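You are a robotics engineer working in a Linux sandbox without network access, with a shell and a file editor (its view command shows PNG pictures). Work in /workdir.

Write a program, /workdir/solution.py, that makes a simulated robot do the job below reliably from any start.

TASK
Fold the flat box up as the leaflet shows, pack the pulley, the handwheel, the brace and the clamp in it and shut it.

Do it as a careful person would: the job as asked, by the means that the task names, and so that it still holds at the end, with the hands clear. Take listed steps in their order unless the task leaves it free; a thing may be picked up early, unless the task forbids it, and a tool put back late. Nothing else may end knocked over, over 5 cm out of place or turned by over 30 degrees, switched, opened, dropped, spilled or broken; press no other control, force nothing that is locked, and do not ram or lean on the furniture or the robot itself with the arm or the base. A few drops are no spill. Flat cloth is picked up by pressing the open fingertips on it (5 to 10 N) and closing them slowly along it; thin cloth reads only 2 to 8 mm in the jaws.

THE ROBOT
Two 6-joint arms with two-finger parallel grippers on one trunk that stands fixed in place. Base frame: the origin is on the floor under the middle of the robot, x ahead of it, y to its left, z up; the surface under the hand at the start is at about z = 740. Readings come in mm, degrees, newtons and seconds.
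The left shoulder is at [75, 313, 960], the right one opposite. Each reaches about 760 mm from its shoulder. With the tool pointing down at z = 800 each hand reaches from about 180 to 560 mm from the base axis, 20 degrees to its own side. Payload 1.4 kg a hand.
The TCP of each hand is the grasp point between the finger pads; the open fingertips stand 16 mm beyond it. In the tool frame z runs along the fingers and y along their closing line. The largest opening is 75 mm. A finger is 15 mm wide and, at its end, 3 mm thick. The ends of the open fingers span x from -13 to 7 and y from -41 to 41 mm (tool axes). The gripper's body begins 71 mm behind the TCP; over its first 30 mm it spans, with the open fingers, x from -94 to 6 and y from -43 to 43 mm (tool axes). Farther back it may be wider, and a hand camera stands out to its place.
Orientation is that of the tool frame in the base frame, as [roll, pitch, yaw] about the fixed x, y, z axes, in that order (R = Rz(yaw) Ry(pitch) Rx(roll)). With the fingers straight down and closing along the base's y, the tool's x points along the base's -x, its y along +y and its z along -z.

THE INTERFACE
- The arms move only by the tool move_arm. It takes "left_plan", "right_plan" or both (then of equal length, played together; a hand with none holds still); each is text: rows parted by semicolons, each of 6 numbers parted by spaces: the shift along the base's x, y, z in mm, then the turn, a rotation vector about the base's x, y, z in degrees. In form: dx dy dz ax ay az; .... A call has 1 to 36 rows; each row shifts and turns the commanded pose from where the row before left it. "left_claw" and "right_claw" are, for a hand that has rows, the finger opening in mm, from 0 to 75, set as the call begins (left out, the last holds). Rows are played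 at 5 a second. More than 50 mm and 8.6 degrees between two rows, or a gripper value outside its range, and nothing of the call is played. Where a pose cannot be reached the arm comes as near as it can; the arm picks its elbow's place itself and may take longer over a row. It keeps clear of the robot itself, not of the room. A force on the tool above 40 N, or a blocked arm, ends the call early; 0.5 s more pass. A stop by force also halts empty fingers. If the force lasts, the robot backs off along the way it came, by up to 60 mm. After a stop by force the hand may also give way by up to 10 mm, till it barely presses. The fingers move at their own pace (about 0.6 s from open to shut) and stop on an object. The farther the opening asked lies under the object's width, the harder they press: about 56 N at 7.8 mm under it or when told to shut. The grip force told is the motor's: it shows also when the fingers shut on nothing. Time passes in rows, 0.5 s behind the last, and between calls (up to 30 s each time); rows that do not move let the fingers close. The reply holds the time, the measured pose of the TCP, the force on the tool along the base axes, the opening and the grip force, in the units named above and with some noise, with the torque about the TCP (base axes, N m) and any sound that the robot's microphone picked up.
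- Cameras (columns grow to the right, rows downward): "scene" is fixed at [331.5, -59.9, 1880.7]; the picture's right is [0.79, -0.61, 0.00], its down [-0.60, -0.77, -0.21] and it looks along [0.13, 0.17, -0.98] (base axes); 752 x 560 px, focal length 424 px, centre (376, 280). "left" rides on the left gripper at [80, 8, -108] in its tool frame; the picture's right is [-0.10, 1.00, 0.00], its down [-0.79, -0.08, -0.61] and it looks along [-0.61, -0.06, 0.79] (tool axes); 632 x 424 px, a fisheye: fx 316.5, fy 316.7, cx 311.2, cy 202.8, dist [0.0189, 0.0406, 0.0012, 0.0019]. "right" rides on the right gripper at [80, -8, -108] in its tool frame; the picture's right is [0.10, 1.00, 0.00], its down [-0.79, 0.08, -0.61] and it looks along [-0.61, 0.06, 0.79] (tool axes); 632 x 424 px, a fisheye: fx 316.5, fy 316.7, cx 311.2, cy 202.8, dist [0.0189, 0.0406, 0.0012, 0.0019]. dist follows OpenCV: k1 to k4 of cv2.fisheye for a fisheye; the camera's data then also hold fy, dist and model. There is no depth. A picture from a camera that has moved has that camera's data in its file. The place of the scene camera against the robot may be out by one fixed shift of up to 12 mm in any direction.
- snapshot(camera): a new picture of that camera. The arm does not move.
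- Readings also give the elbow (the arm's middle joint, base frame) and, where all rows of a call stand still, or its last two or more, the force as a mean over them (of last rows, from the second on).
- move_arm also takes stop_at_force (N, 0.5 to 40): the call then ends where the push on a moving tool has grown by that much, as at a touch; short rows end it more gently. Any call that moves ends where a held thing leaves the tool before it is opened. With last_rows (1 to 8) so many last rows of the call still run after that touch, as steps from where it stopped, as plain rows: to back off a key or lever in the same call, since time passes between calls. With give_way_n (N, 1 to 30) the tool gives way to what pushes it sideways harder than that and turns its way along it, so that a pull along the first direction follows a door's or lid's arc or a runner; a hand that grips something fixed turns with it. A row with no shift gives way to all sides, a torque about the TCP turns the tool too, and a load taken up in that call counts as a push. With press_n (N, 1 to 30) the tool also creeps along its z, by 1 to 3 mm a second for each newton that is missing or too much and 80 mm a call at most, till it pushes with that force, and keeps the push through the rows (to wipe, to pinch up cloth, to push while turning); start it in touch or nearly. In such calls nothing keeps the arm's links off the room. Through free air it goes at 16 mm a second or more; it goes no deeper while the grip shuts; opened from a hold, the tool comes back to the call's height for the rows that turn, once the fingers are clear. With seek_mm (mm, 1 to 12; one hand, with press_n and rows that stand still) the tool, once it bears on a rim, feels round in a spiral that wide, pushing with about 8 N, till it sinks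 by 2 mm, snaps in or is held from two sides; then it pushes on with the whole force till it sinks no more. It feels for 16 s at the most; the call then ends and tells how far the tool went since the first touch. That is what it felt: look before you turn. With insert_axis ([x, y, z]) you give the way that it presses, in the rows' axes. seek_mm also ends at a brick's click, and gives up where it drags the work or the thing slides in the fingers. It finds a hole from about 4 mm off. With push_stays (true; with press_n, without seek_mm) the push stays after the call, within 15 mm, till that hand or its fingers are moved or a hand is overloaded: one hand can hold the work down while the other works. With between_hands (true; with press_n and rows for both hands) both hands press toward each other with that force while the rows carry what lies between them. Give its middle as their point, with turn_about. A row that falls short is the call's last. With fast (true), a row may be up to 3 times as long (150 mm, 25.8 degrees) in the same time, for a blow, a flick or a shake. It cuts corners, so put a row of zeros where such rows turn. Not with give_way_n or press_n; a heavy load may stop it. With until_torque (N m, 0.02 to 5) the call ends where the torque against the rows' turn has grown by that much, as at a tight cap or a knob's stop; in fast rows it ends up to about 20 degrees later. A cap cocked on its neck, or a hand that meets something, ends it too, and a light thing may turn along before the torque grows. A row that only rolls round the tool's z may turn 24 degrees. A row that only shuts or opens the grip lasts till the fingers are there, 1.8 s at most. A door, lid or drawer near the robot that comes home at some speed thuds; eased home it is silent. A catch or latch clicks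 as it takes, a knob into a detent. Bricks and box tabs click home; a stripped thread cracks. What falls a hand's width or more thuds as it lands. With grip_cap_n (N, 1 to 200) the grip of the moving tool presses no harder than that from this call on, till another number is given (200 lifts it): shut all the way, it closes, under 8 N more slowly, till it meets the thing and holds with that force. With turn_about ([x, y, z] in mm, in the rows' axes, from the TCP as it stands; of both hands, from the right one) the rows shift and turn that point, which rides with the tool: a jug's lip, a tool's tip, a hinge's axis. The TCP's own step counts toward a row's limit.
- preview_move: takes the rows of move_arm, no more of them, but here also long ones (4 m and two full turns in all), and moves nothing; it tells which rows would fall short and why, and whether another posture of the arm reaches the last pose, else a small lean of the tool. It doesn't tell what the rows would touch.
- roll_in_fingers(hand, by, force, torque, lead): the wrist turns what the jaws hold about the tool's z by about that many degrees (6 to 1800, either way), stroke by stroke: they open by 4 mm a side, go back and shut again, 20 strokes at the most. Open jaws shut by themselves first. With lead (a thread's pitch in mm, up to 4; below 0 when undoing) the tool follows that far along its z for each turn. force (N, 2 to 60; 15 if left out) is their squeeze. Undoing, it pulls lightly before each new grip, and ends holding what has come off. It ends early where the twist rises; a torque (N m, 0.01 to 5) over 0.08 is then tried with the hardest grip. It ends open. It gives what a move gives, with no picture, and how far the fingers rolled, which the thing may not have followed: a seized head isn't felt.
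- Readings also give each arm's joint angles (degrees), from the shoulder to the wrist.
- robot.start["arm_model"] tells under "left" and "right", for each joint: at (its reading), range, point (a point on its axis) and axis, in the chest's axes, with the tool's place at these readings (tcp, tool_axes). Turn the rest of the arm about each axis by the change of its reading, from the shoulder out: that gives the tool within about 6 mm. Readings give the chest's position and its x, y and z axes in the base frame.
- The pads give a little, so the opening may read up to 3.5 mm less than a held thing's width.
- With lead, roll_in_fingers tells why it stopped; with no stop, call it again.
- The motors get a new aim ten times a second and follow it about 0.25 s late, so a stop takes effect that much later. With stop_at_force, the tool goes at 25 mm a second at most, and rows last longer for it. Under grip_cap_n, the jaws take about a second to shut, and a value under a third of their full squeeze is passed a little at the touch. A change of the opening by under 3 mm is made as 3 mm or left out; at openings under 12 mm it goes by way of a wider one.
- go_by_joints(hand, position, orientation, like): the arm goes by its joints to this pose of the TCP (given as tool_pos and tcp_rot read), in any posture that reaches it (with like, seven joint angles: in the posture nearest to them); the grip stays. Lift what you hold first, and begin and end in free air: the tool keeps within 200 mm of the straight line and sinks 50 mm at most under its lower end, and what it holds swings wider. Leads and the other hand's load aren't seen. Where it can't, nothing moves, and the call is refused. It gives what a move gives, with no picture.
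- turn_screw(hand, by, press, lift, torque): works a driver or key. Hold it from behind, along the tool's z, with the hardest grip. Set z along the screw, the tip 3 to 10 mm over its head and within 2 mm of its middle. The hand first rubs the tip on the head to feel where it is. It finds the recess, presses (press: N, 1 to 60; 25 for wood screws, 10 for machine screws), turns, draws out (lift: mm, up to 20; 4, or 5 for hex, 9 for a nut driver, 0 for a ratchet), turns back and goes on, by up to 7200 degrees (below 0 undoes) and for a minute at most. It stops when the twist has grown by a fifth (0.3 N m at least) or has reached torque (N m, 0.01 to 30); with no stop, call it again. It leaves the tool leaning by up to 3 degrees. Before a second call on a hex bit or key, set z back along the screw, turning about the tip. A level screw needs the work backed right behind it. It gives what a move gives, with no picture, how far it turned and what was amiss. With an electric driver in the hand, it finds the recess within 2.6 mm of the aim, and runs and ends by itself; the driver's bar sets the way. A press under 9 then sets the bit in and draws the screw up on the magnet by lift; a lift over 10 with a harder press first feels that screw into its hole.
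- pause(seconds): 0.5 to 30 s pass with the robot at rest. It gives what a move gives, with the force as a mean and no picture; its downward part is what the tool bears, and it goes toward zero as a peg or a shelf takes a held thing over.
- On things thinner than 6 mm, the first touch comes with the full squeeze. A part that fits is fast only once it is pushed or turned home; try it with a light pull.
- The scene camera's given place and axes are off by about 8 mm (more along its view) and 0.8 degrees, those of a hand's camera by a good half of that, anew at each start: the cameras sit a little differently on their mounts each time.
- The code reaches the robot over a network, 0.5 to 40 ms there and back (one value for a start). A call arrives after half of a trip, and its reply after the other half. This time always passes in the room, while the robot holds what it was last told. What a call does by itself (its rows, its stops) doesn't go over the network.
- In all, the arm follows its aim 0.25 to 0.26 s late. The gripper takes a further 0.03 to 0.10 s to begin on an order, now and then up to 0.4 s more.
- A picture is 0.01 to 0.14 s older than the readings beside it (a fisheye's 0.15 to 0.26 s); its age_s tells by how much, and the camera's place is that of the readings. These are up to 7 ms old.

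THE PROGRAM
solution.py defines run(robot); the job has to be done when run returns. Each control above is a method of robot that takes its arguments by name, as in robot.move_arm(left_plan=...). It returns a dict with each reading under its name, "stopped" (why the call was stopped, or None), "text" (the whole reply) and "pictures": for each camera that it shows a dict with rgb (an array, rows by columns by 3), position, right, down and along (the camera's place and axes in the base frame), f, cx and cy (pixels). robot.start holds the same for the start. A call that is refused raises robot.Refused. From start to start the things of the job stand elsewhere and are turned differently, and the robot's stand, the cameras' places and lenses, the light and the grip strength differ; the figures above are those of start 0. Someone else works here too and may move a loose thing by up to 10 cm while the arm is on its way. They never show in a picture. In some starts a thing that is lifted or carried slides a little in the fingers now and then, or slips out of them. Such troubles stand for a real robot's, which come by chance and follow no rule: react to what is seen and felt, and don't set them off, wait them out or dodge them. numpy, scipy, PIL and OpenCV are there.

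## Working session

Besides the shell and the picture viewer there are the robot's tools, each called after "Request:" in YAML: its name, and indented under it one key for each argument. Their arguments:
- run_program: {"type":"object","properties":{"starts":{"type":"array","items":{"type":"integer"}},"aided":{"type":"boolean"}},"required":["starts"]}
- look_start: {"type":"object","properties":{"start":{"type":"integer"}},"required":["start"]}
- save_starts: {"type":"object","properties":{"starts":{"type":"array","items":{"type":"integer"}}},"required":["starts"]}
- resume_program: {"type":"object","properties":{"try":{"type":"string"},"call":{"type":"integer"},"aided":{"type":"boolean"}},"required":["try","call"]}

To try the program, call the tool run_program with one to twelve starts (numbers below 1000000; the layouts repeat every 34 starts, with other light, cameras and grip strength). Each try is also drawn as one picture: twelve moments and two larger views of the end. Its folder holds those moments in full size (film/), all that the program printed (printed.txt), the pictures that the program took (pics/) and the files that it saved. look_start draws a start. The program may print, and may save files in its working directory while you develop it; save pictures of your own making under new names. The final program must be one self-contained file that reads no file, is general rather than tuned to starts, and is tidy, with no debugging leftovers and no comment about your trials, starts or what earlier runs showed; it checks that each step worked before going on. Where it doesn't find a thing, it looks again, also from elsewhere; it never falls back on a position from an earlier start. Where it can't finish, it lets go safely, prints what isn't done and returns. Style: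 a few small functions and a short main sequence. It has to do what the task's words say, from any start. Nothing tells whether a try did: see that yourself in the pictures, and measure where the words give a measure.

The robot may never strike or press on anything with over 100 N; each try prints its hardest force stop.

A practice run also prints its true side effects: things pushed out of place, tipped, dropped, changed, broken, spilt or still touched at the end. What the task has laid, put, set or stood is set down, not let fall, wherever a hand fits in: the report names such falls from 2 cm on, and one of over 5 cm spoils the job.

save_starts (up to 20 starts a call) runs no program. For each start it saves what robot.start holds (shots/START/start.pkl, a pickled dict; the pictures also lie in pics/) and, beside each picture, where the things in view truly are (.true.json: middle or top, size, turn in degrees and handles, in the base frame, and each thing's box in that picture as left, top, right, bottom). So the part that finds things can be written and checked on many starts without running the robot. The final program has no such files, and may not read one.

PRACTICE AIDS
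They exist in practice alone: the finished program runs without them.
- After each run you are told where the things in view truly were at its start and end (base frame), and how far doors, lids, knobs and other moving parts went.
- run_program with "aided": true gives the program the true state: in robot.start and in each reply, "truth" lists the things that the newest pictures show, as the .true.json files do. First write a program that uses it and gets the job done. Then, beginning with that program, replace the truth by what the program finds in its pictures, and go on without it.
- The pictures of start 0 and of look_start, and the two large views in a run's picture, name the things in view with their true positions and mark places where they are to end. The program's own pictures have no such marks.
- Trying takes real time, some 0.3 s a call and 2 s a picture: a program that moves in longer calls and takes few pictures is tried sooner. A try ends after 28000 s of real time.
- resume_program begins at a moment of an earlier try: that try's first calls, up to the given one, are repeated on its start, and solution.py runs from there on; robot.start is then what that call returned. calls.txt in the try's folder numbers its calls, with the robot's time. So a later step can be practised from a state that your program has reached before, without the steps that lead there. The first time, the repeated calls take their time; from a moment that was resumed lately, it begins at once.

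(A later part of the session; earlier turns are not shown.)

View /workdir/view/towel.png

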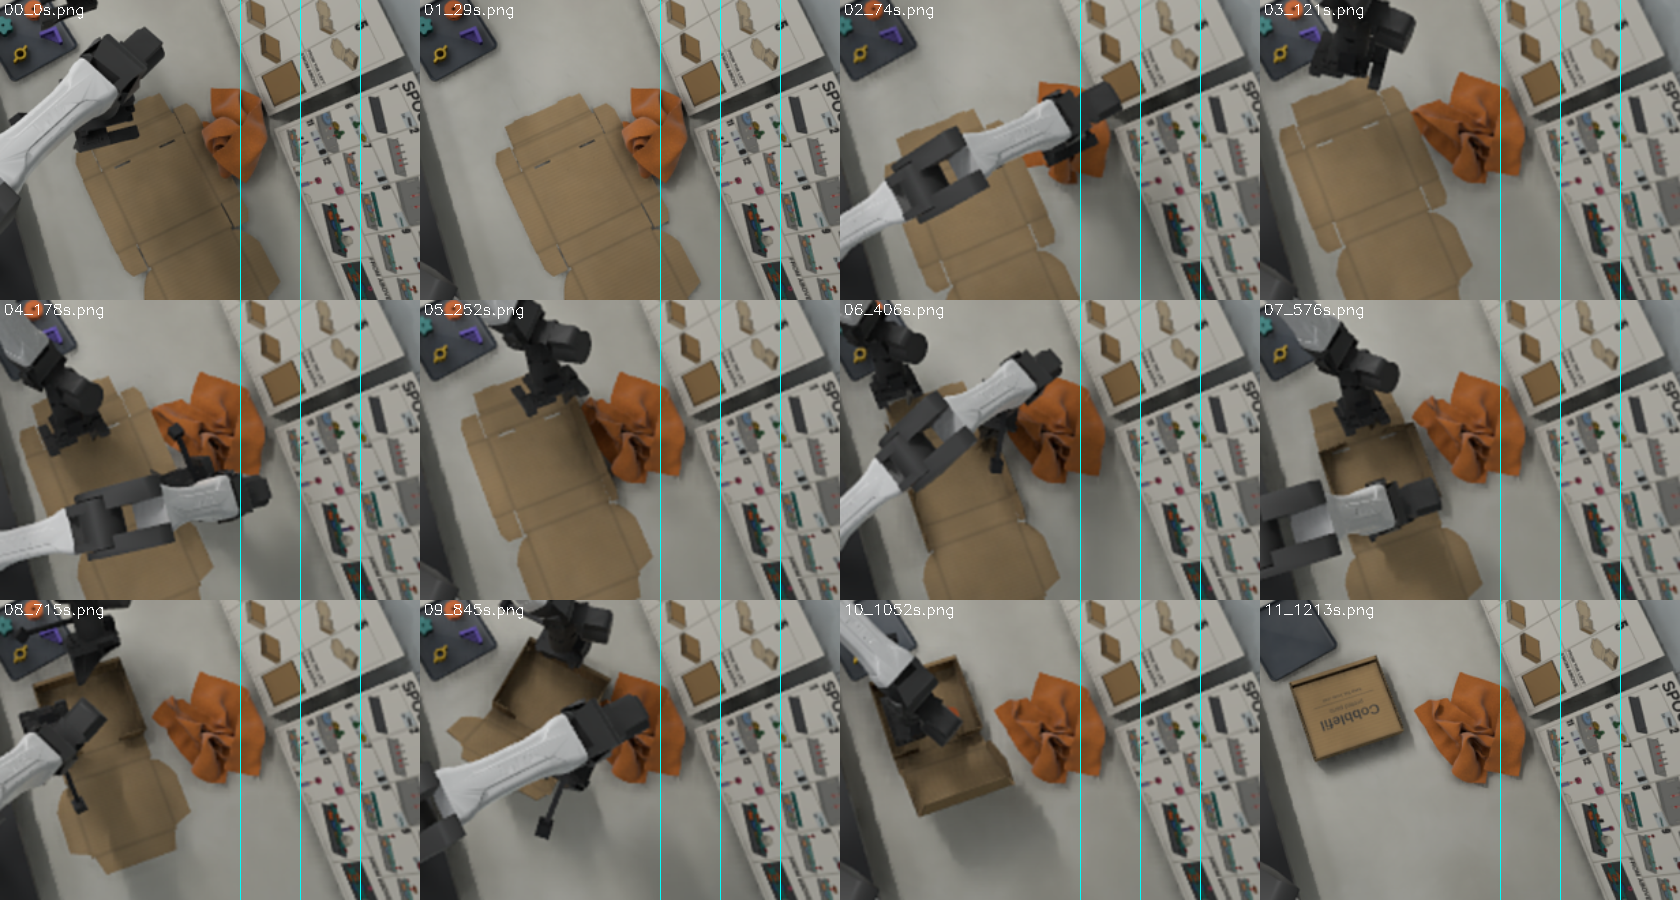

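```bash
cd /workdir; sed -n 835,1027p solution.py; ls -d runs/*_start* | python3 -c "
import sys
print([l.strip().split('/')[1] for l in sys.stdin if int(l.strip().split('start')[1])%34==33])"; head -75 runs/128_start2005/calls.txt | cut -c1-260
```

```text
    for turn, lean in ((0, 0), (-65, -18), (65, 18)):
        way = job.heading(hand, target)
        job.hover(hand, job.view(hand, target, (way + turn, way + turn / 2), 150, lean), 75)
        pics.append(job.picture(hand))
        job.belief.fit_fingertips(pics[-1], job.width(hand))
        need(job.belief.fit(pics[-1]) > AGREES, 'the box is not as expected')
    return pics


def find_parts(job):
    for pic in lookouts(job, 'left'):
        parts = parts_in(job.belief, pic)
        if parts:
            return parts
    raise Failed('the parts are not to be seen')


def map_room(job, pics):
    """Adds what these pictures show to the map of how far each place is from the nearest thing."""
    clutter = clutter_in(job.belief, pics, job.parts)
    room = cv2.distanceTransform(1 - clutter, cv2.DIST_L2, 5) - cv2.distanceTransform(clutter, cv2.DIST_L2, 5)
    job.room = np.minimum(job.room, 4 * room)


def survey(job):
    """Finds the box, the parts, the table's edge and whatever is in the way."""
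    find_box(job)
    close_ups = calibrate(job, 'right', MIDDLE[:2])
    job.home('right')
    overviews = [job.belief.picture('scene', job.robot.start['pictures']['scene']), job.picture('scene')]
    job.belief.fit(overviews[0])
    job.edge, job.parts = front_edge(job.belief, overviews), find_parts(job)
    map_room(job, overviews + close_ups)


def calibrate_left(job):
    job.home('right')
    calibrate(job, 'left', (0, -80))


def footprint(job, extra=()):
    """Points of the box that lie low, and extra ones, in the box frame."""
    points = (job.box.rims()[0][::3] - job.box.centre) @ job.box.R
    return np.array([*points[points[:, 2] < 25, :2], *extra])


def placed(poses, points):
    """Where points of the box lie, as x + iy, for poses (x, y, yaw) of it."""
    return poses[..., :1] + 1j * poses[..., 1:2] + np.exp(1j * np.radians(poses[..., 2:])) * (points @ [1, 1j])


def room_at(job, spots):
    return map_coordinates(job.room, [spots.real / 4, (spots.imag + 800) / 4], order=1, mode='nearest')


def crowding(job, poses, points, gap=22):
    """For poses of the box, how much nearer than a gap these points of it come to what else is there."""
    return (np.maximum(gap - room_at(job, placed(poses, points)), 0) ** 2).sum(-1)


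class Place(NamedTuple):
    """Where the box is wanted, so that both arms reach what they work on."""
    x: float
    y: float
    yaw: float
    inset: float  # how far inside the table's edge it has to be
    extra: tuple = ()  # more points of the box frame that need room
    give: tuple = (0, 1, 0)  # how x, y and yaw go together where it has to keep clear of something


def free_pose(job, place):
    """The free pose that is nearest to a wanted place."""
    aside = np.arange(-240, 121, 4)
    poses = place[:3] + np.outer(aside, place.give)
    poses[:, 0] = np.maximum(poses[:, 0], job.edge + place.inset)
    return poses[(5 * crowding(job, poses, footprint(job, place.extra)) + aside ** 2 / 4).argmin()]


def pivot_for(turn):
    """The point to turn the blank about; for a small turn it is nearer to the left arm."""
    return MIDDLE if abs(turn) > 55 else -45 * Y


def overhang(job, poses):
    """How much the blank's middle, at these poses, is too near to the table's edge or the robot."""
    return max(max(job.edge + 50, 275) - placed(poses, MIDDLE[None, :2]).real.min(), 0)


def room_to_turn(job, goal):
    """The shift that gives the blank room to turn on its way to a goal."""
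    here, points = job.belief.x[PLACE], footprint(job)
    turn = wrap(goal[2] - here[2])
    turns = np.array([[*((rot(Z, here[2]) - rot(Z, here[2] + angle)) @ pivot_for(turn))[:2], angle]
                      for angle in np.linspace(0, turn, 12)])
    least_x = max(job.edge + 40, 260) + min(1.1 * abs(turn), 58)

    def cost(shift):
        poses = here + [*shift, 0] + turns
        x, y = job.box(*pivot_for(turn))[:2] + shift
        unfit = max(np.hypot(x - 60, y - 300) - 665, np.hypot(x - 60, y + 300) - 510, 0)
        rest = np.array([*(goal - poses[-1])[:2], 0])
        way = np.r_[np.linspace(here, poses[0], 5)[1:-1], poses, np.linspace(poses[-1], poses[-1] + rest, 4)[1:]]
        return (2 * crowding(job, way, points, 40).mean() + 2 * unfit ** 2 + 5 * max(least_x - x, 0) ** 2
                + 100 * overhang(job, poses) ** 2 + np.abs(shift).sum() + 200 * any(shift) + np.abs(rest).sum() / 2)
    return min(product(range(-240, 121, 20), range(-200, 241, 40)), key=cost)


def stroke(job, ways, claw):
    """Presses the card down with the fingertips and draws it along a way, with one hand or both."""
    for hand, way in ways.items():
        (job.approach if hand == 'right' else job.hover)(hand, way[0].by(35 * Z), claw)
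    poses = {}
    for hand, way in ways.items():
        job.move(hand, [way[0].by(5 * Z)])
        steps = np.diff([touch.point for touch in way], axis=0)
        pulls = PULL * steps / np.linalg.norm(steps, axis=1, keepdims=True)
        touches = [way[0]] * 5 + [touch.pushing(*pull) for touch, pull in zip(way, [pulls[0], *pulls])] + [way[-1]]
        poses[hand] = [job.command(hand, touch.by(5 * Z)) for touch in touches]
    job.play(poses, 8, 8, 0, press_n=PRESS, insert_axis=[0, 0, -1])
    job.aim.update({hand: job.reading(hand) for hand in ways})
    job.play({hand: [(job.aim[hand][0] + 60 * Z, job.aim[hand][1])] for hand in ways}, 12, 8, 0)


def spin(job, turn):
    """Turns the blank, with the fingertips of the hands on either side of the point that it turns about."""
    def way(hand, lean):
        half = np.sign(turn) * min(0.55 * abs(turn) + 3.5, 33)  # the fingertips slip and give a little
        arc = np.linspace(-half, half, 6) + 88 - job.box.yaw
        spots = [pivot_for(turn) + 3 * Z + 122 * SIDE[hand] * rot(Z, angle) @ X for angle in arc]
        return [Touch(spot, rot(Z, job.heading(hand, spot[:2])) @ rot(Y, -lean) @ DOWN) for spot in spots]
    job.home('right')
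    leans = 10, 0, 20, -12, 30, -24, 43
    stroke(job, {hand: way(*job.choose(hand, product([hand], leans), way, 10)) for hand in SIDE}, 0)
    job.home('left')
    find_box(job)


def drag(job, shift):
    """Shifts the blank, with both fingertips of the right hand on its floor."""
    shift = np.array([*shift, 0.0])
    shift = job.box.R.T @ (shift + overhang(job, job.belief.x[PLACE] + shift) * X)

    def way(spot, lean, angle, flip):
        touch = Plane(spot, (rot(Z, 90 + angle) @ shift)[:2] / np.linalg.norm(shift), flip, lean)(0, 3, 0)
        return [touch.by(k * shift) for k in (0, 0.5, 1)]
    spots = (0, 35), (-55, 35), (55, 35), (0, -40), (0, 180)
    options = product(spots, (0, 15, -15, 28, -28), (0, 30, -30, 60, -60), (1, -1))
    best = job.choose('right', options, lambda *option: [t.by(z * Z) for t in way(*option) for z in (0, 110)], 12)
    stroke(job, {'right': way(*best)}, 66)
    job.belief.x[PLACE] += job.box.R @ shift
    job.belief.loosen(PLACE, np.array([8, 8, 4]) * (1 + np.linalg.norm(shift) / 150))
    job.hover('right', job.view('right', (0, 40), range(0, 360, 45)))
    job.look('right')


def brush_back(job, place, way):
    """Brushes a cloth back along a way, if it has come off its place on the table along with the blank."""
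    heading = np.degrees(np.arctan2(way[1], way[0])) - job.box.yaw
    for rounds_left in (3, 2, 1, 0):
        job.hover('right', job.view('right', job.spot(place - 110 * way)[:2], heading + np.array([0, 30, -30])), 60)
        pic = job.look('right')
        strayed = np.argwhere(coloured_cells(job.belief, pic) * (job.room > 40)) * 4 - [0, 800]
        strayed = strayed[np.linalg.norm(strayed - (place - 70 * way), axis=1) < 120]
        if len(strayed) < 25 or not rounds_left:
            return map_room(job, [pic])
        start = strayed.mean(0) + way * (((strayed - strayed.mean(0)) @ way).min() - 25)
        end = start + way * (15 + room_at(job, strayed @ [1, 1j]).max())

        def touches(lean):
            R = rot(Z, heading) @ rot(Y, -lean) @ DOWN
            return [Touch(job.spot(at) + z * Z, R)
                    for at, z in ((start, 60), (start, 8), (end, 8), (end - 25 * way, 70))]
        path = touches(*job.choose('right', product((15, 30, 0, 45)), touches))
        job.hover('right', path[0])
        job.move('right', path[1:], step=8)
        job.belief.loosen(PLACE, [10, 10, 3])


def pull_clear(job):
    """Draws the blank straight away from anything that touches it."""
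    here, points = job.belief.x[PLACE], footprint(job)
    spots = placed(here, points)
    touched = spots[room_at(job, spots) < 6]

    def cost(shift):
        way = np.linspace(here, here + shift, 8)
        return crowding(job, way, points, 50).mean() + 200 * overhang(job, here + shift - 15 * X)
    if len(touched):
        shift = min((rot(Z, angle) @ X * 120 for angle in range(0, 360, 10)), key=cost)[:2]
        drag(job, shift)
        brush_back(job, np.array([touched.real.mean(), touched.imag.mean()]), -shift / 120)


['105_start67', '108_start67', '117_start305', '124_start1393', '128_start2005']
1 3.4 s move_arm
2 6.9 s move_arm
3 6.9 s snapshot
4 10.5 s move_arm
5 11.5 s pause
6 11.6 s snapshot
7 15.3 s move_arm
8 16.3 s pause
9 16.3 s snapshot
10 22.4 s move_arm
11 23.4 s pause
12 23.5 s snapshot
13 28.8 s move_arm
14 28.9 s snapshot
15 29.0 s snapshot
16 32.6 s move_arm
17 33.6 s pause
18 33.6 s snapshot
19 35.1 s move_arm
20 41.5 s move_arm
21 43.2 s move_arm
22 47.6 s move_arm
23 48.6 s pause
24 48.6 s snapshot
25 52.7 s move_arm
26 53.7 s pause
27 53.7 s snapshot
28 56.0 s move_arm
29 62.8 s move_arm
30 64.9 s move_arm
31 65.9 s pause
32 66.0 s snapshot
33 68.1 s move_arm
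34 74.2 s move_arm
35 76.5 s move_arm
36 77.6 s pause
37 77.6 s snapshot
38 79.7 s move_arm
39 85.6 s move_arm
40 87.7 s move_arm
41 88.7 s pause
42 88.8 s snapshot
43 94.1 s move_arm
44 95.1 s pause
45 95.1 s snapshot
46 96.6 s move_arm
47 101.9 s move_arm
48 103.6 s move_arm
49 106.0 s move_arm
50 107.0 s pause
51 107.0 s snapshot
52 111.7 s move_arm
53 116.2 s move_arm
54 117.2 s pause
55 117.2 s snapshot
56 121.0 s move_arm
57 122.0 s pause
58 122.0 s snapshot
59 127.9 s move_arm
60 128.9 s pause
61 128.9 s snapshot
62 133.5 s move_arm
63 134.5 s pause
64 134.5 s snapshot
65 138.0 s move_arm
66 142.3 s move_arm
67 143.3 s pause
68 143.4 s snapshot
69 144.8 s move_arm
70 146.2 s move_arm
71 147.5 s move_arm
72 148.6 s move_arm
73 151.2 s move_arm
74 153.5 s move_arm
75 155.2 s move_arm
```

```bash
cd /workdir; python3 - <<'E'
import cv2, numpy as np, glob
def sheet(run, names, out):
    ims=[]
    for n in names:
        im=cv2.imread(f'runs/{run}/pics/{n}.png'); im=cv2.resize(im,(632,424))
        cv2.putText(im,n,(3,14),0,0.6,(255,255,255),2); ims.append(im)
    while len(ims)%3: ims.append(np.zeros_like(ims[0]))
    cv2.imwrite(out,np.vstack([np.hstack(ims[i:i+3]) for i in range(0,len(ims),3)]))
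sheet('128_start2005',['011_right','019_scene','022_right','031_right','035_right','041_right','048_right','055_right','059_right'],'view/towel2.png')
E
for r in 105_start67 108_start67 117_start305 124_start1393; do ls runs/$r/pics | grep png | head -16 | tr '\n' ' '; echo; done; grep -n "def coloured_cells" -B2 -A 45 solution.py
```

```text
000_left.png 000_right.png 000_scene.png 004_scene.png 006_right.png 009_right.png 012_right.png 015_scene.png 017_right.png 024_right.png 026_scene.png 028_right.png 034_right.png 040_right.png 049_scene.png 052_right.png 
000_left.png 000_right.png 000_scene.png 004_scene.png 006_right.png 009_right.png 012_right.png 015_scene.png 016_scene.png 018_right.png 025_right.png 027_right.png 033_right.png 036_right.png 043_right.png 049_right.png 
000_left.png 000_right.png 000_scene.png 004_scene.png 007_right.png 011_right.png 015_right.png 018_scene.png 019_scene.png 022_right.png 031_right.png 035_right.png 041_right.png 048_right.png 058_scene.png 062_right.png 
000_left.png 000_right.png 000_scene.png 004_scene.png 007_right.png 011_right.png 015_right.png 018_scene.png 019_scene.png 022_right.png 031_right.png 035_right.png 041_right.png 048_right.png 052_right.png 060_right.png 
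787-
788-
789:def coloured_cells(belief, pic):
790-    """The cells in which a picture shows neither table nor card, but something of strong colour."""
791-    warm, green = pic.colour[..., 0], pic.colour[..., 1]
792-    odd = ((warm > 0.85) | (warm < -0.4) | (np.abs(green) > 0.25)) & (pic.light > 20)
793-    odd = belief.from_above(pic, odd.astype(np.float32), 10) > 0.6
794-    return cv2.morphologyEx(odd.astype(np.uint8), cv2.MORPH_OPEN, np.ones((3, 3), np.uint8))
795-
796-
797-def clutter_in(belief, pics, parts):
798-    """Cells that coloured things, the parts' tray or the robot's stand take up."""
799-    clutter = np.max([coloured_cells(belief, pic) for pic in pics], 0)
800-    middle, _, turn = cv2.minAreaRect(cells(list(parts.values())))
801-    corners = cv2.boxPoints((middle, (TRAY_SIZE / 4, TRAY_SIZE / 4), turn))
802-    return cv2.fillPoly(cv2.circle(clutter, (200, 0), 22, 1, -1), [corners.round().astype(np.int32)], 1)
803-
804-
805-# ---------------------------------------------------------------- finding things and sliding the blank
806-
807-MIDDLE = np.array([0, 70.0, 0])  # of the flat blank
808-PRESS, PULL = 7, 6  # the fingertips' push onto the card, and along it
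809-
810-
811-def lookouts(job, hand):
812-    """Pictures of the table: the scene camera's, and then those of a hand's camera from several places."""
813-    job.home('right')
814-    job.home('left')
815-    yield job.picture('scene')
816-    for heading in SIDE[hand] * np.array([-20, -50, 12]):
817-        job.fly(hand, ([60, 300 * SIDE[hand], 1000] + 245 * rot(Z, heading) @ X, upright(heading)), 75, 220)
818-        yield job.picture(hand)
819-
820-
821-def find_box(job):
822-    """Finds the box anew, wherever it is; gives the picture that shows it."""
823-    spread = 75 if job.belief.locked else 180  # with its walls up, it looks much the same turned half round
824-    turns = job.box.yaw + np.arange(-spread, spread, 3)
825-    for pic in lookouts(job, 'right'):
826-        score = job.belief.search([pic], turns)
827-        if score > (0.75 if pic.name == 'scene' else 0.4) and job.belief.match(pic):
828-            return pic
829-    raise Failed('the box is not to be seen')
830-
831-
832-def calibrate(job, hand, target):
833-    """Shows a hand's camera the box from several sides, which tells the errors of arm and camera."""
834-    pics = []
```

View /workdir/view/towel2.png

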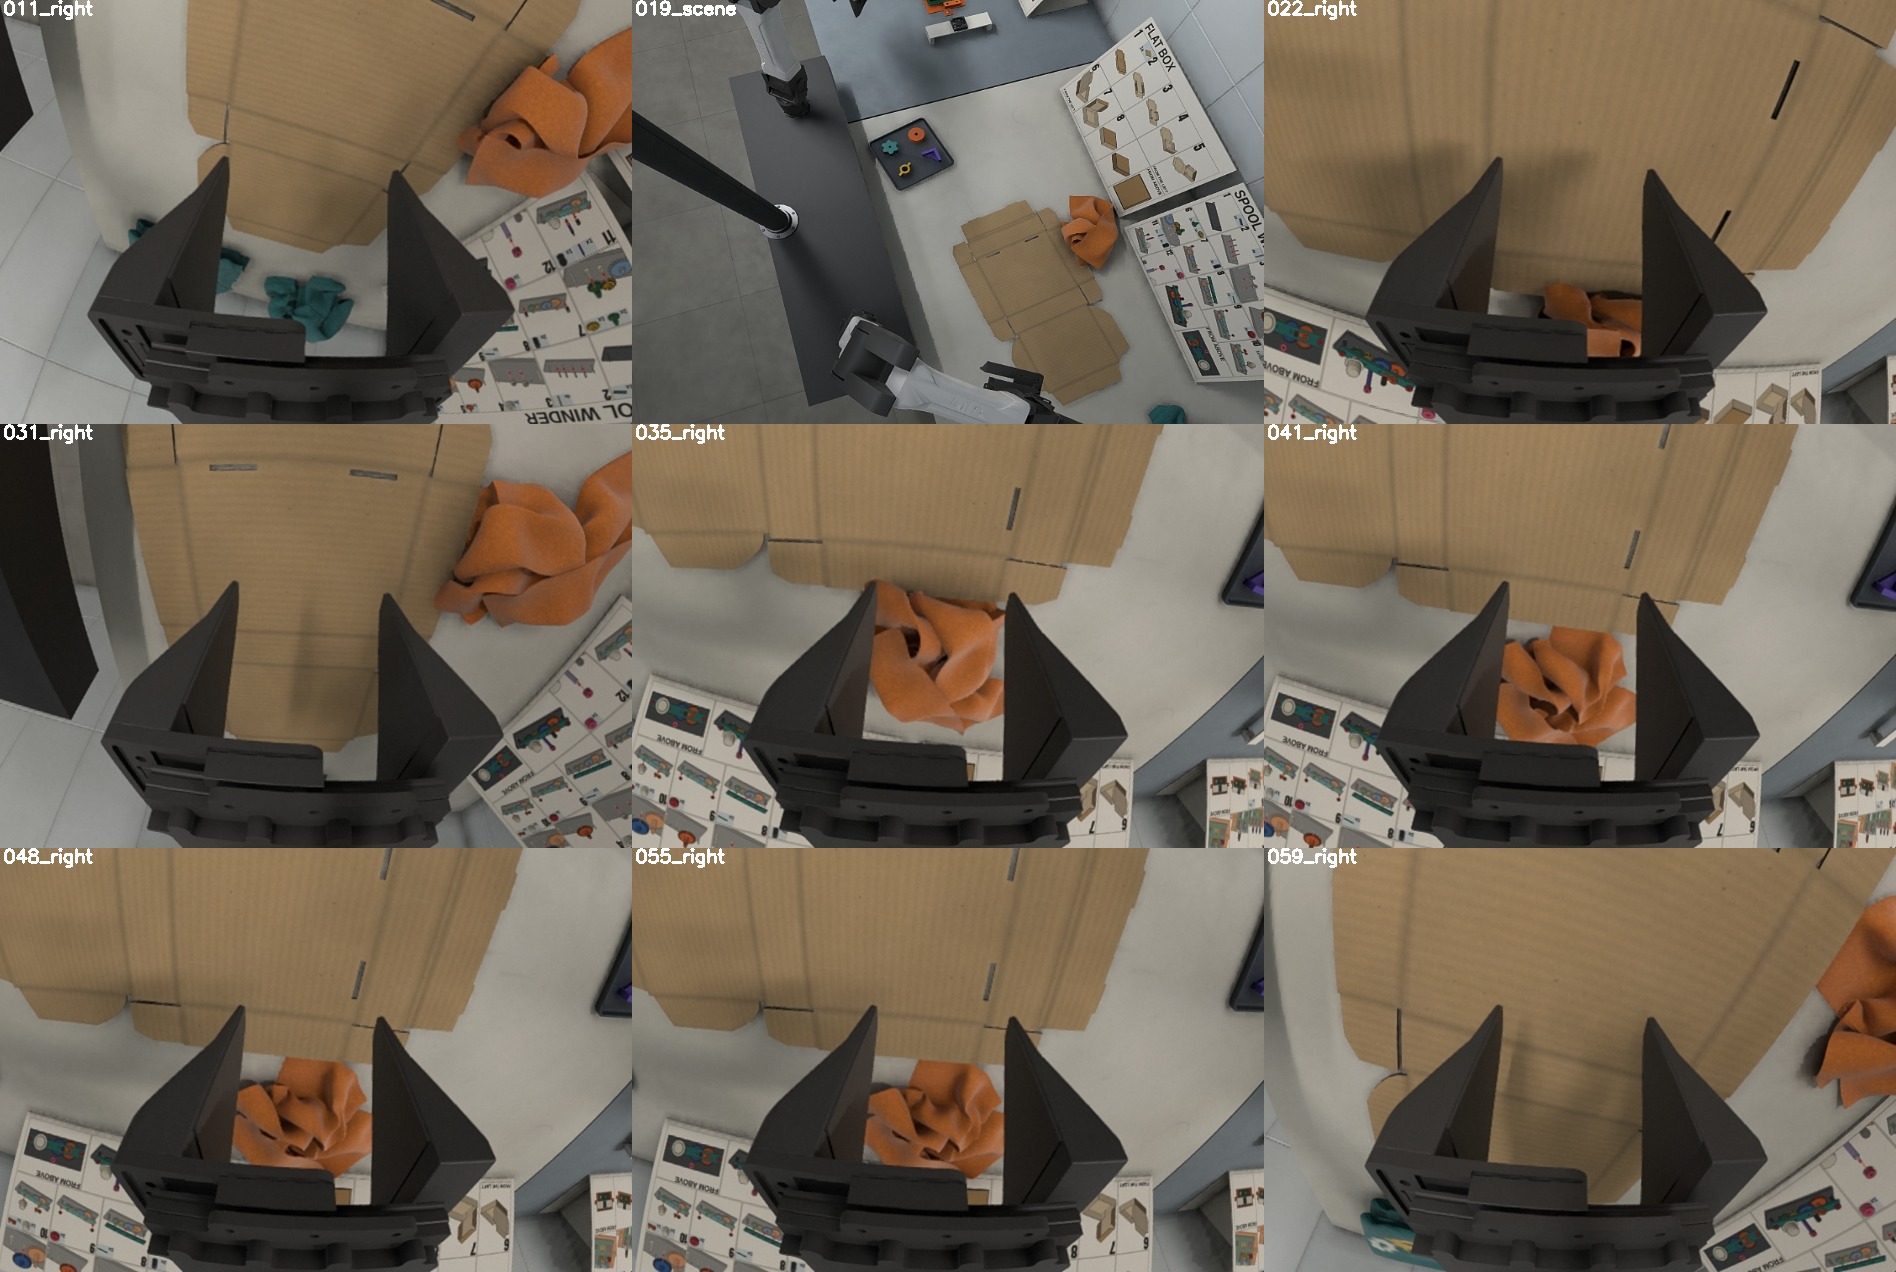

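```bash
cd /workdir; python3 - <<'E'
import cv2, numpy as np, glob
rows=[]
for run in ['105_start67','108_start67','117_start305','124_start1393','128_start2005']:
    fs=sorted(glob.glob(f'runs/{run}/film/*.png'))
    row=[]
    for f in (fs[0],fs[3],fs[-1]):
        im=cv2.imread(f); h,w=im.shape[:2]
        c=im[int(h*0.3):int(h*0.85), int(w*0.42):int(w*0.9)]
        c=cv2.resize(c,(360,258))
        cv2.putText(c,run+' '+f.split('/')[-1],(3,14),0,0.45,(255,255,255),1)
        row.append(c)
    rows.append(np.vstack(row))
cv2.imwrite('view/towel.png',np.hstack(rows))
E
ls dev; sed -n 1,400p src/e*.py 2>/dev/null | head -5; ls src; wc -l src/*
```

```text
V.pkl
V2.pkl
all.py
armfit.py
armfit2.py
b1.py
bd.py
bd2.py
bites.py
body.py
body2.py
body3.py
bundle.py
c1.py
common.py
d1.py
d2.py
d3.py
d4.py
dry.py
e1.py
e10.py
e11.py
e119.py
e12.py
e120.py
e127.py
e13.py
e14.py
e15.py
e2.py
e20.py
e21.py
e22.py
e23.py
e24.py
e25.py
e26.py
e27.py
e28.py
e29.py
e3.py
e30.py
e31.py
e32.py
e33.py
e34.py
e35.py
e36.py
e37.py
e4.py
e5.py
e6.py
e7.py
e8.py
e9.py
f1.py
f2.py
f3.py
f4.py
f5.py
f6.py
f7.py
f8.py
final.sh
fing.py
fit0.py
fr.py
g1.py
g2.py
g3.py
grid.py
kin.py
l.sh
last.sh
layouts.pkl
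lib0.py
lib1.py
lib2.py
lib3.py
lib4.py
m.png
m1.py
m2.py
maps.py
mk.sh
mkplaces.py
montage.py
moved.py
off.py
old_crease.py
old_crease3.py
old_sweep.py
p1.py
p2.py
p3.py
pe.py
places.py
prim.py
s1.py
slip.py
solution_final_a.py
src_ctx11
src_r100
src_r104
src_r105
src_r109
src_r113
src_r116
src_r118
src_r123
stops.py
sum.py
t.py
tail.py
top.py
tops.py
towel.py
v1.py
v2.py
v3.py
v4.py
w1.py
w2.py
w3.py
w4.py
w5.py
w6.py
w7.py
x1.py
x2.py


# ---------------------------------------------------------------- what lies on the table

PARTS = {'pulley': (1.27, 0.0), 'handwheel': (-0.86, 0.41), 'brace': (-0.58, -0.46), 'clamp': (1.23, 0.40)}
a_math.py
b_box.py
c_vision.py
d_hands.py
e_table.py
f_survey.py
g_crease.py
h_walls.py
i_lid.py
j_pack.py
k_main.py
  135 src/a_math.py
   82 src/b_box.py
  294 src/c_vision.py
  231 src/d_hands.py
   64 src/e_table.py
  249 src/f_survey.py
  151 src/g_crease.py
  211 src/h_walls.py
  186 src/i_lid.py
  169 src/j_pack.py
   82 src/k_main.py
 1854 total
```

View /workdir/view/towel.png

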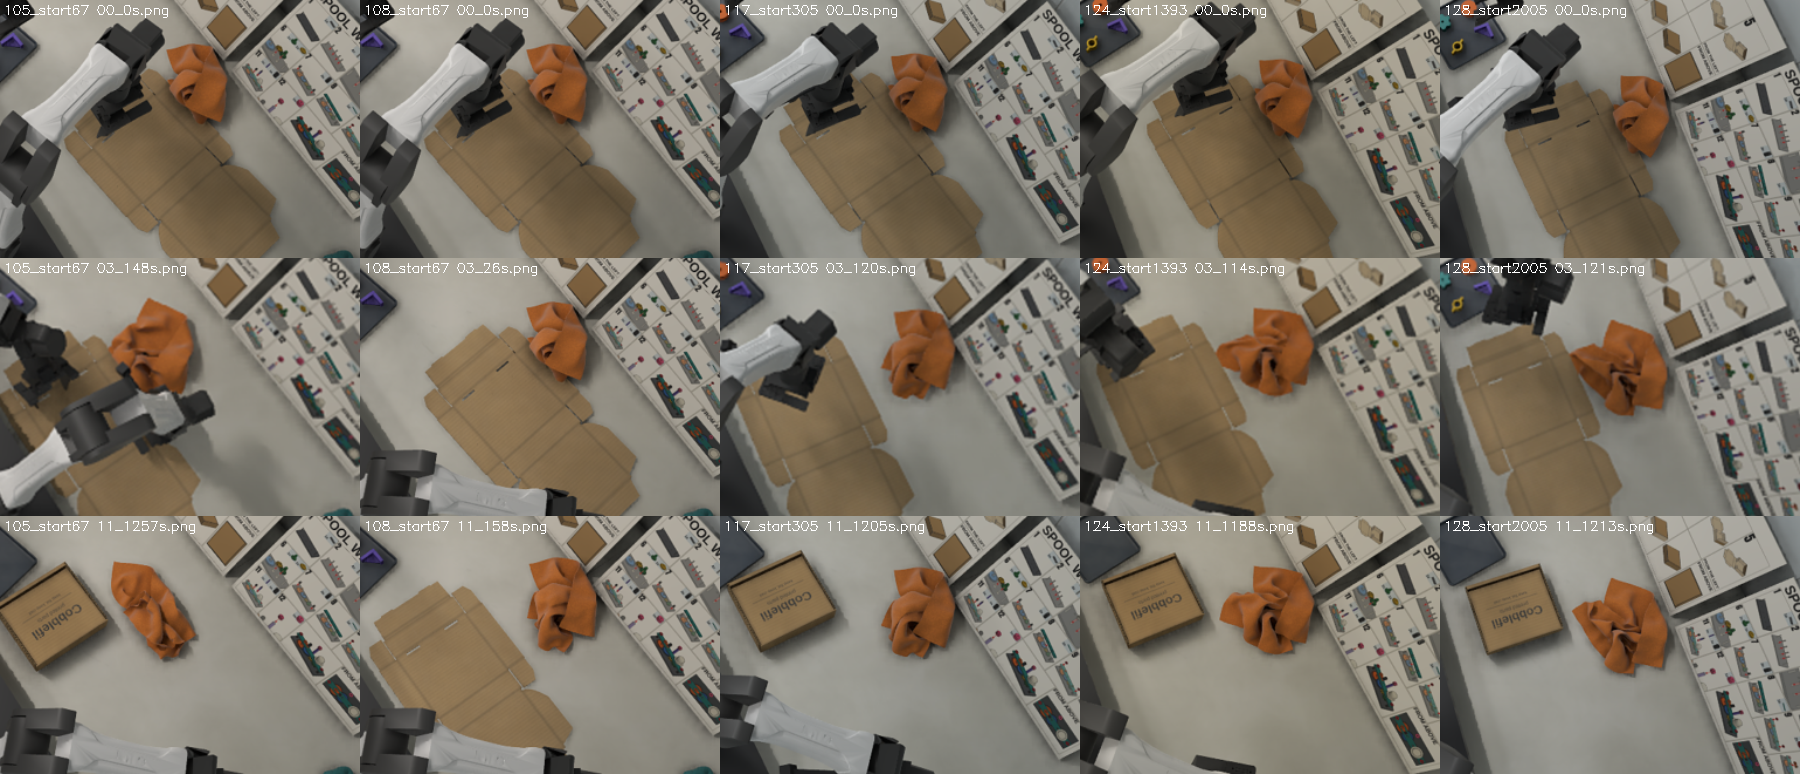

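```bash
cd /workdir; cat src/d_hands.py; cat dev/towel.py dev/all.py dev/mk.sh; cat dev/common.py | head -80
```

```text
# ---------------------------------------------------------------- moving and looking

class Touch(NamedTuple):
    """A fingertip's place, the tool's axes and its push, in the box frame."""
    point: tuple
    R: np.ndarray
    force: tuple = (0, 0, 0)
    finger: float = 0.0  # where that tip is on the closing line
    spill: float = 0.0  # how far from it, along that line, the push acts

    def by(self, shift):
        return self._replace(point=np.add(self.point, shift))

    def pushing(self, *force):
        return self._replace(force=force)


class Plane:
    """Touches in an upright plane through a point of the box frame; the fingers close along its way."""

    def __init__(self, origin, way, flip, lean):
        self.origin, self.way = np.array([*origin, 0.0]), np.array([*way, 0.0])
        self.R = rot(self.way, lean) @ upright(np.degrees(np.arctan2(way[1], way[0])) - 90 * flip)
        self.flip = flip

    def __call__(self, x, z, pitch, finger=0.0, force=(0, 0), spill=0.0):
        """x, finger and the force's first part count along the way; at a positive pitch the tips point that way."""
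        return Touch(self.origin + x * self.way + (z - 0.5) * Z, rot(np.cross(self.way, Z), pitch) @ self.R,
                     force[0] * self.way + force[1] * Z, self.flip * finger, self.flip * spill)

    def tip(self, job, hand, finger):
        place = job.tip(hand, self.flip * finger) - self.origin
        return place @ self.way, place[2]


GIVE = 0.11  # mm per N that the fingers yield unseen by the motors
SLACK = np.array([0.25, 0.3, 0.35, 0.35, 0.35, 0.4])  # how far friction keeps each joint behind its aim


class Job:
    """The robot, the pose last asked of each hand, and what is believed of the box."""

    def __init__(self, robot):
        self.robot, self.now, self.belief = robot, dict(robot.start), Belief()
        self.aim = {hand: self.reading(hand) for hand in SIDE}
        self.parts, self.laid, self.places, self.edge, self.room = {}, set(), {}, None, np.inf
        self.clicks, self.mishaps = 0, 0

    @property
    def box(self):
        return self.belief.box

    def reading(self, hand):
        return (np.array(self.now[hand + '_tool_pos'], float),
                Rotation.from_euler('xyz', self.now[hand + '_tcp_rot'], degrees=True).as_matrix())

    def width(self, hand):
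        return self.now[hand + '_gripper_width']

    def grip(self, hand):
        return self.now[hand + '_grip_force']

    def push(self, hand):
        return -self.box.R.T @ self.now[hand + '_contact_force']

    def tip(self, hand, finger=0.0):
        """Where a fingertip is, in the box frame."""
        p, R = self.belief.true_pose(hand, ik(hand, *self.reading(hand))[0])
        return self.box.R.T @ (p + R @ [0, finger, 16] - self.box.centre)

    def command(self, hand, touch):
        """The pose to ask for so that the soft arm ends at a touch."""
        box, finger = self.box, np.array([0, touch.finger, 16])
        force, R = box.R @ touch.force, box.R @ touch.R
        p = box(*touch.point) + GIVE * force - R @ finger
        ask = p, R
        for _ in range(2):
            got = self.belief.true_pose(hand, ik(hand, *ask)[0])
            ask = ask[0] + p - got[0], R @ got[1].T @ ask[1]
        if not force.any():
            return ask
        q = ik(hand, *ask)[0]
        bent = fk(hand, q + np.degrees(jacobian(hand, q, finger + touch.spill * Y).T @ force / JOINT_STIFFNESS))
        return bent[0] + ask[0] - fk(hand, q)[0], bent[1]

    def margin(self, hand, touches):
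        return min(leeway(hand, *self.command(hand, touch)) for touch in touches)

    def choose(self, hand, options, touches, enough=6):
        """The first option whose touches are well within reach (more so after a mishap), or the nearest to that."""
        best = (-np.inf, None)
        for option in options:
            best = max(best, (self.margin(hand, touches(*option)), option), key=lambda pair: pair[0])
            if best[0] >= enough + 4 * self.mishaps:
                break
        trace_choice(self, hand, best)  # dev
        need(best[0] > -25, f'the {hand} hand does not reach there')
        return best[1]

    def plane(self, hand, touches):
        """The plane along the box's middle, from front to back, leaned so that a hand reaches some touches."""
        options = [((0, 0), (0, 1), -1, lean) for lean in (0, 10, 20, 30, 40)]
        return Plane(*self.choose(hand, options, lambda *option: touches(Plane(*option))))

    def play(self, ways, step, turn, hold, **settings):
        """Takes the hands through poses; tells whether they got to the end."""
        rows, leads_to = {hand: [] for hand in ways}, []
        for k in range(max(map(len, ways.values()))):
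            legs = {}
            for hand, way in ways.items():
                (p0, R0), (p, R) = self.aim[hand], way[min(k, len(way) - 1)]
                legs[hand], self.aim[hand] = np.r_[p - p0, rotvec(R @ R0.T)], (p, R)
            n = 1 + int(max(max(np.linalg.norm(d[:3]) / step, np.linalg.norm(d[3:]) / turn) for d in legs.values()))
            leads_to += [k] * n
            for hand, leg in legs.items():
                rows[hand] += [' '.join(f'{v:.3f}' for v in leg / n)] * n
        leads_to += leads_to[-1:] * hold
        for i in range(0, len(leads_to), 36):
            plans = {h + '_plan': '; '.join((rows[h] + ['0 0 0 0 0 0'] * hold)[i:i + 36]) for h in ways}
            self.now.update(self.robot.move_arm(**plans, **settings))
            self.clicks += self.now['text'].count('click')
            trace_move(self, ways)  # dev
            stopped, wanted = self.now['stopped'], dict(self.aim)
            if stopped or 'out of reach' in self.now['text']:
                self.aim.update({h: self.reading(h) for h in (SIDE if stopped else ways)})
                slipped = re.search(r'row (\d+).*left the tool', stopped or '')
                if not slipped:
                    return False
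                k = leads_to[min(i + int(slipped[1]), len(leads_to)) - 1]
                return self.play({h: ways.get(h, [])[k:] or [wanted[h]] for h in SIDE}, step, turn, hold, **settings)
        return True

    def move(self, hand, touches, claw=None, cap=200, step=10, turn=8, hold=0, other=None):
        """Takes a hand through touches, and with it the other hand through its own."""
        ways = {hand: [self.command(hand, touch) for touch in touches]}
        if other:
            ways[OTHER[hand]] = [self.command(OTHER[hand], touch) for touch in other]
        grip = {} if claw is None else {hand + '_claw': float(np.clip(claw, 0, 75)), 'grip_cap_n': cap}
        done = self.play(ways, step, turn, hold, **grip)
        need(not self.now['stopped'], 'a hand has met something')
        return done

    def feel(self, hand, touch):
        """Sets the fingertips down lightly; tells how much higher than a touch they find what is there."""
        for z in (5, 2, -1, -4):
            self.move(hand, [touch.by((z + 3) * Z), touch.by(z * Z).pushing(0, 0, -6)], step=8)
            if self.push(hand)[2] < -8:
                break
        return (self.tip(hand, touch.finger) - 0.06 * self.push(hand) - touch.point)[2]

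    def wait(self, seconds):
        self.now.update(self.robot.pause(seconds=seconds))

    def fly(self, hand, pose, claw=None, height=120):
        """Takes a hand up, by its joints across, and down to a pose in free air."""
        def rise(p, R):
            lift = max(TABLE + height - p[2], 0)
            return [drawn_in(hand, p + k * lift * Z, R) for k in ((0.5, 1) if lift else (0,))]
        grip = {} if claw is None else {hand + '_claw': claw, 'grip_cap_n': 200}
        if hand == 'right':
            height = max(height, self.box.rims()[0][:, 2].max() - TABLE + 60)
        for _ in range(2):
            up, down = rise(*self.aim[hand]), rise(*pose)[::-1]
            across = np.linspace(up[-1], down[0], int(np.abs(down[0] - up[-1]).max() / 7) + 2)[1:-1]
            way = [*(fk(hand, q) for q in up), *(kept_clear(hand, *fk(hand, q)) for q in across),
                   *(fk(hand, q) for q in down), pose]
            if self.play({hand: way}, 48, 8.4, 1, **grip):
                q = ik(hand, *self.reading(hand))[0]
                self.aim[hand] = fk(hand, q + np.clip(ik(hand, *pose)[0] - q, -SLACK, SLACK))
                return
            need(not self.now['stopped'], f'the {hand} hand has met something')
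            if np.linalg.norm(self.aim[hand][0] - pose[0]) < 20:
                return
        raise Failed(f'the {hand} hand does not get through')

    def hover(self, hand, touch, claw=None, height=120):
        self.fly(hand, self.command(hand, touch), claw, height)

    def home(self, hand, height=120):
        place = np.array([250, 500.0 * SIDE[hand], 940])
        if np.linalg.norm(self.aim[hand][0] - place) > 30:
            self.fly(hand, (place, upright(30 * SIDE[hand])), height=height)

    def picture(self, camera):
        if camera in SIDE:
            self.wait(0.5)  # a picture is older than its readings, so the arm has to be at rest
        return self.belief.picture(camera, self.robot.snapshot(camera=camera)['pictures'][camera])

    def look(self, camera, guesses=()):
        """Brings the belief up to date from a new picture, and gives that."""
        pic = self.picture(camera)
        seen = self.belief.match(pic, guesses)
        trace_look(self, camera + ' ' + self.belief.told)  # dev
        need(seen, 'the box is not as expected')
        return pic

    def approach(self, hand, touch, claw, height=120):
        """Brings a hand to a touch in free air and makes sure from there where the box is."""
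        for _ in range(3):
            self.hover(hand, touch, claw, height)
            before = self.box(*touch.point)
            self.look(hand)
            shift = np.linalg.norm(self.box(*touch.point) - before)
            need(shift < 35, 'the box has been moved')
            if shift < 12:
                return

    def spot(self, place):
        """A place on the table in the box frame."""
        return self.box.R.T @ ([*place, TABLE] - self.box.centre)

    def riding(self, touch, pose):
        """Where a touch on the box comes to when the box is brought to a pose."""
        R = rot(Z, pose[2] - self.box.yaw)
        return Touch(self.spot(pose[:2]) + R @ touch.point, R @ touch.R)

    def heading(self, hand, spot):
        """The direction from an arm's foot to a spot, in the box frame."""
        x, y = spot - self.spot((60, 300 * SIDE[hand]))[:2]
        return np.degrees(np.arctan2(y, x))

    def view(self, hand, target, ways, height=130, lean=0):
        """A touch from which the hand's camera looks at a spot of the box frame, along one of these directions."""
        outward = rot(Z, self.heading(hand, target)) @ X

        def poses(tilt, way):
            point = [*target, height] - 90 * rot(Z, way) @ X - 2 * tilt * outward
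            return [Touch(point, rot(np.cross(outward, Z), tilt) @ rot(outward, lean) @ upright(way))]
        return poses(*self.choose(hand, product((0, 10, -10, 20, 35, 50), ways), poses, 9))[0]
exec(open('/workdir/dev/off.py').read())
def blobs(b,pic):
    warm, green = pic.colour[..., 0], pic.colour[..., 1]
    odd = ((warm > 0.85) | (warm < -0.4) | (np.abs(green) > 0.25)) & (pic.light > 20)
    m=cv2.morphologyEx((b.from_above(pic, odd.astype(np.float32), 10) > 0.6).astype(np.uint8), cv2.MORPH_OPEN, np.ones((3, 3), np.uint8))
    n,l,st,mid=cv2.connectedComponentsWithStats(m)
    return [(np.array([4*v,4*u-800]),a) for (u,v),a in zip(mid[1:],st[1:,4]) if a>250 and u<230]
for d in sorted(sum((glob.glob(f'runs/{p}_start*') for p in sys.argv[1:]),[]),key=lambda d:int(d.split('start')[1])%34):
    try: job,fake=offline(d[5:],'survey')
    except Exception: continue
    b=job.belief
    fs=sorted(glob.glob(d+'/pics/*scene.png')); B=[blobs(b,b.picture('scene',shot(f))) for f in fs]
    t=[x for x in B[0] if x[0][0]>450 and x[0][1]>-500]
    if not t: print(d,'none'); continue
    c=max(t,key=lambda x:x[1])[0]
    touch=crowding(job,b.x[:3],footprint(job),6)
    print(d[5:],int(d.split('start')[1])%34,'crowd',round(touch),c.round(),[(lambda x:(int(np.linalg.norm(x[0]-c)),int(x[1])))(min(bb,key=lambda x:np.linalg.norm(x[0]-c))) for bb in B if bb])
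def run(robot):
    go(begin(robot))
cd /workdir; cat src/*.py dev/tail.py "$@" > solution.py; python3 -m py_compile solution.py
import pickle, json, numpy as np, cv2
def load(i):
    s=pickle.load(open(f'/workdir/shots/{i}/start.pkl','rb'))
    T={}
    for c in ['scene','left','right']:
        for t in json.load(open(f'/workdir/shots/{i}/pics/000_{c}.true.json'))['things']: T[t['name']]=t
    return s,T
def project(cam,P):
    P=np.asarray(P,float)
    d=P-np.asarray(cam['position'],float)
    x=d@np.asarray(cam['right']);y=d@np.asarray(cam['down']);z=d@np.asarray(cam['along'])
    if 'dist' in cam:
        r=np.hypot(x,y)+1e-9; th=np.arctan2(r,z); k=cam['dist']; t2=th*th
        td=th*(1+t2*(k[0]+t2*(k[1]+t2*(k[2]+t2*k[3]))))
        return np.stack([cam['cx']+cam['f']*td*x/r,cam['cy']+cam['fy']*td*y/r],-1)
    return np.stack([cam['cx']+cam['f']*x/z,cam['cy']+cam['f']*y/z],-1)
def topview(cam,x0=100,x1=850,y0=-750,y1=500,z=742,s=1.0):
    xs=np.arange(x1,x0,-1/s); ys=np.arange(y1,y0,-1/s)
    X,Y=np.meshgrid(xs,ys,indexing='ij')
    uv=project(cam,np.stack([X,Y,np.full_like(X,z)],-1)).astype(np.float32)
    return cv2.remap(cam['rgb'],uv[...,0],uv[...,1],cv2.INTER_CUBIC)
def loadpic(f):
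    c=json.load(open(f[:-4]+'.json')); c['rgb']=cv2.imread(f)[:,:,::-1].copy()
    for k in ('position','right','down','along'): c[k]=np.array(c[k],float)
    return c
def boxview(cam,c,yaw,x0=-170,x1=170,y0=-210,y1=350,s=3,z=743):
    xs=np.arange(x0,x1,1/s); ys=np.arange(y0,y1,1/s)
    Yb,Xb=np.meshgrid(ys,xs)
    a=np.radians(yaw)
    P=np.stack([c[0]+Xb*np.cos(a)-Yb*np.sin(a),c[1]+Xb*np.sin(a)+Yb*np.cos(a),np.full_like(Xb,z)],-1)
    uv=project(cam,P).astype(np.float32)
    return cv2.remap(cam['rgb'],uv[...,0],uv[...,1],cv2.INTER_CUBIC)[:,:,::-1].copy()
```

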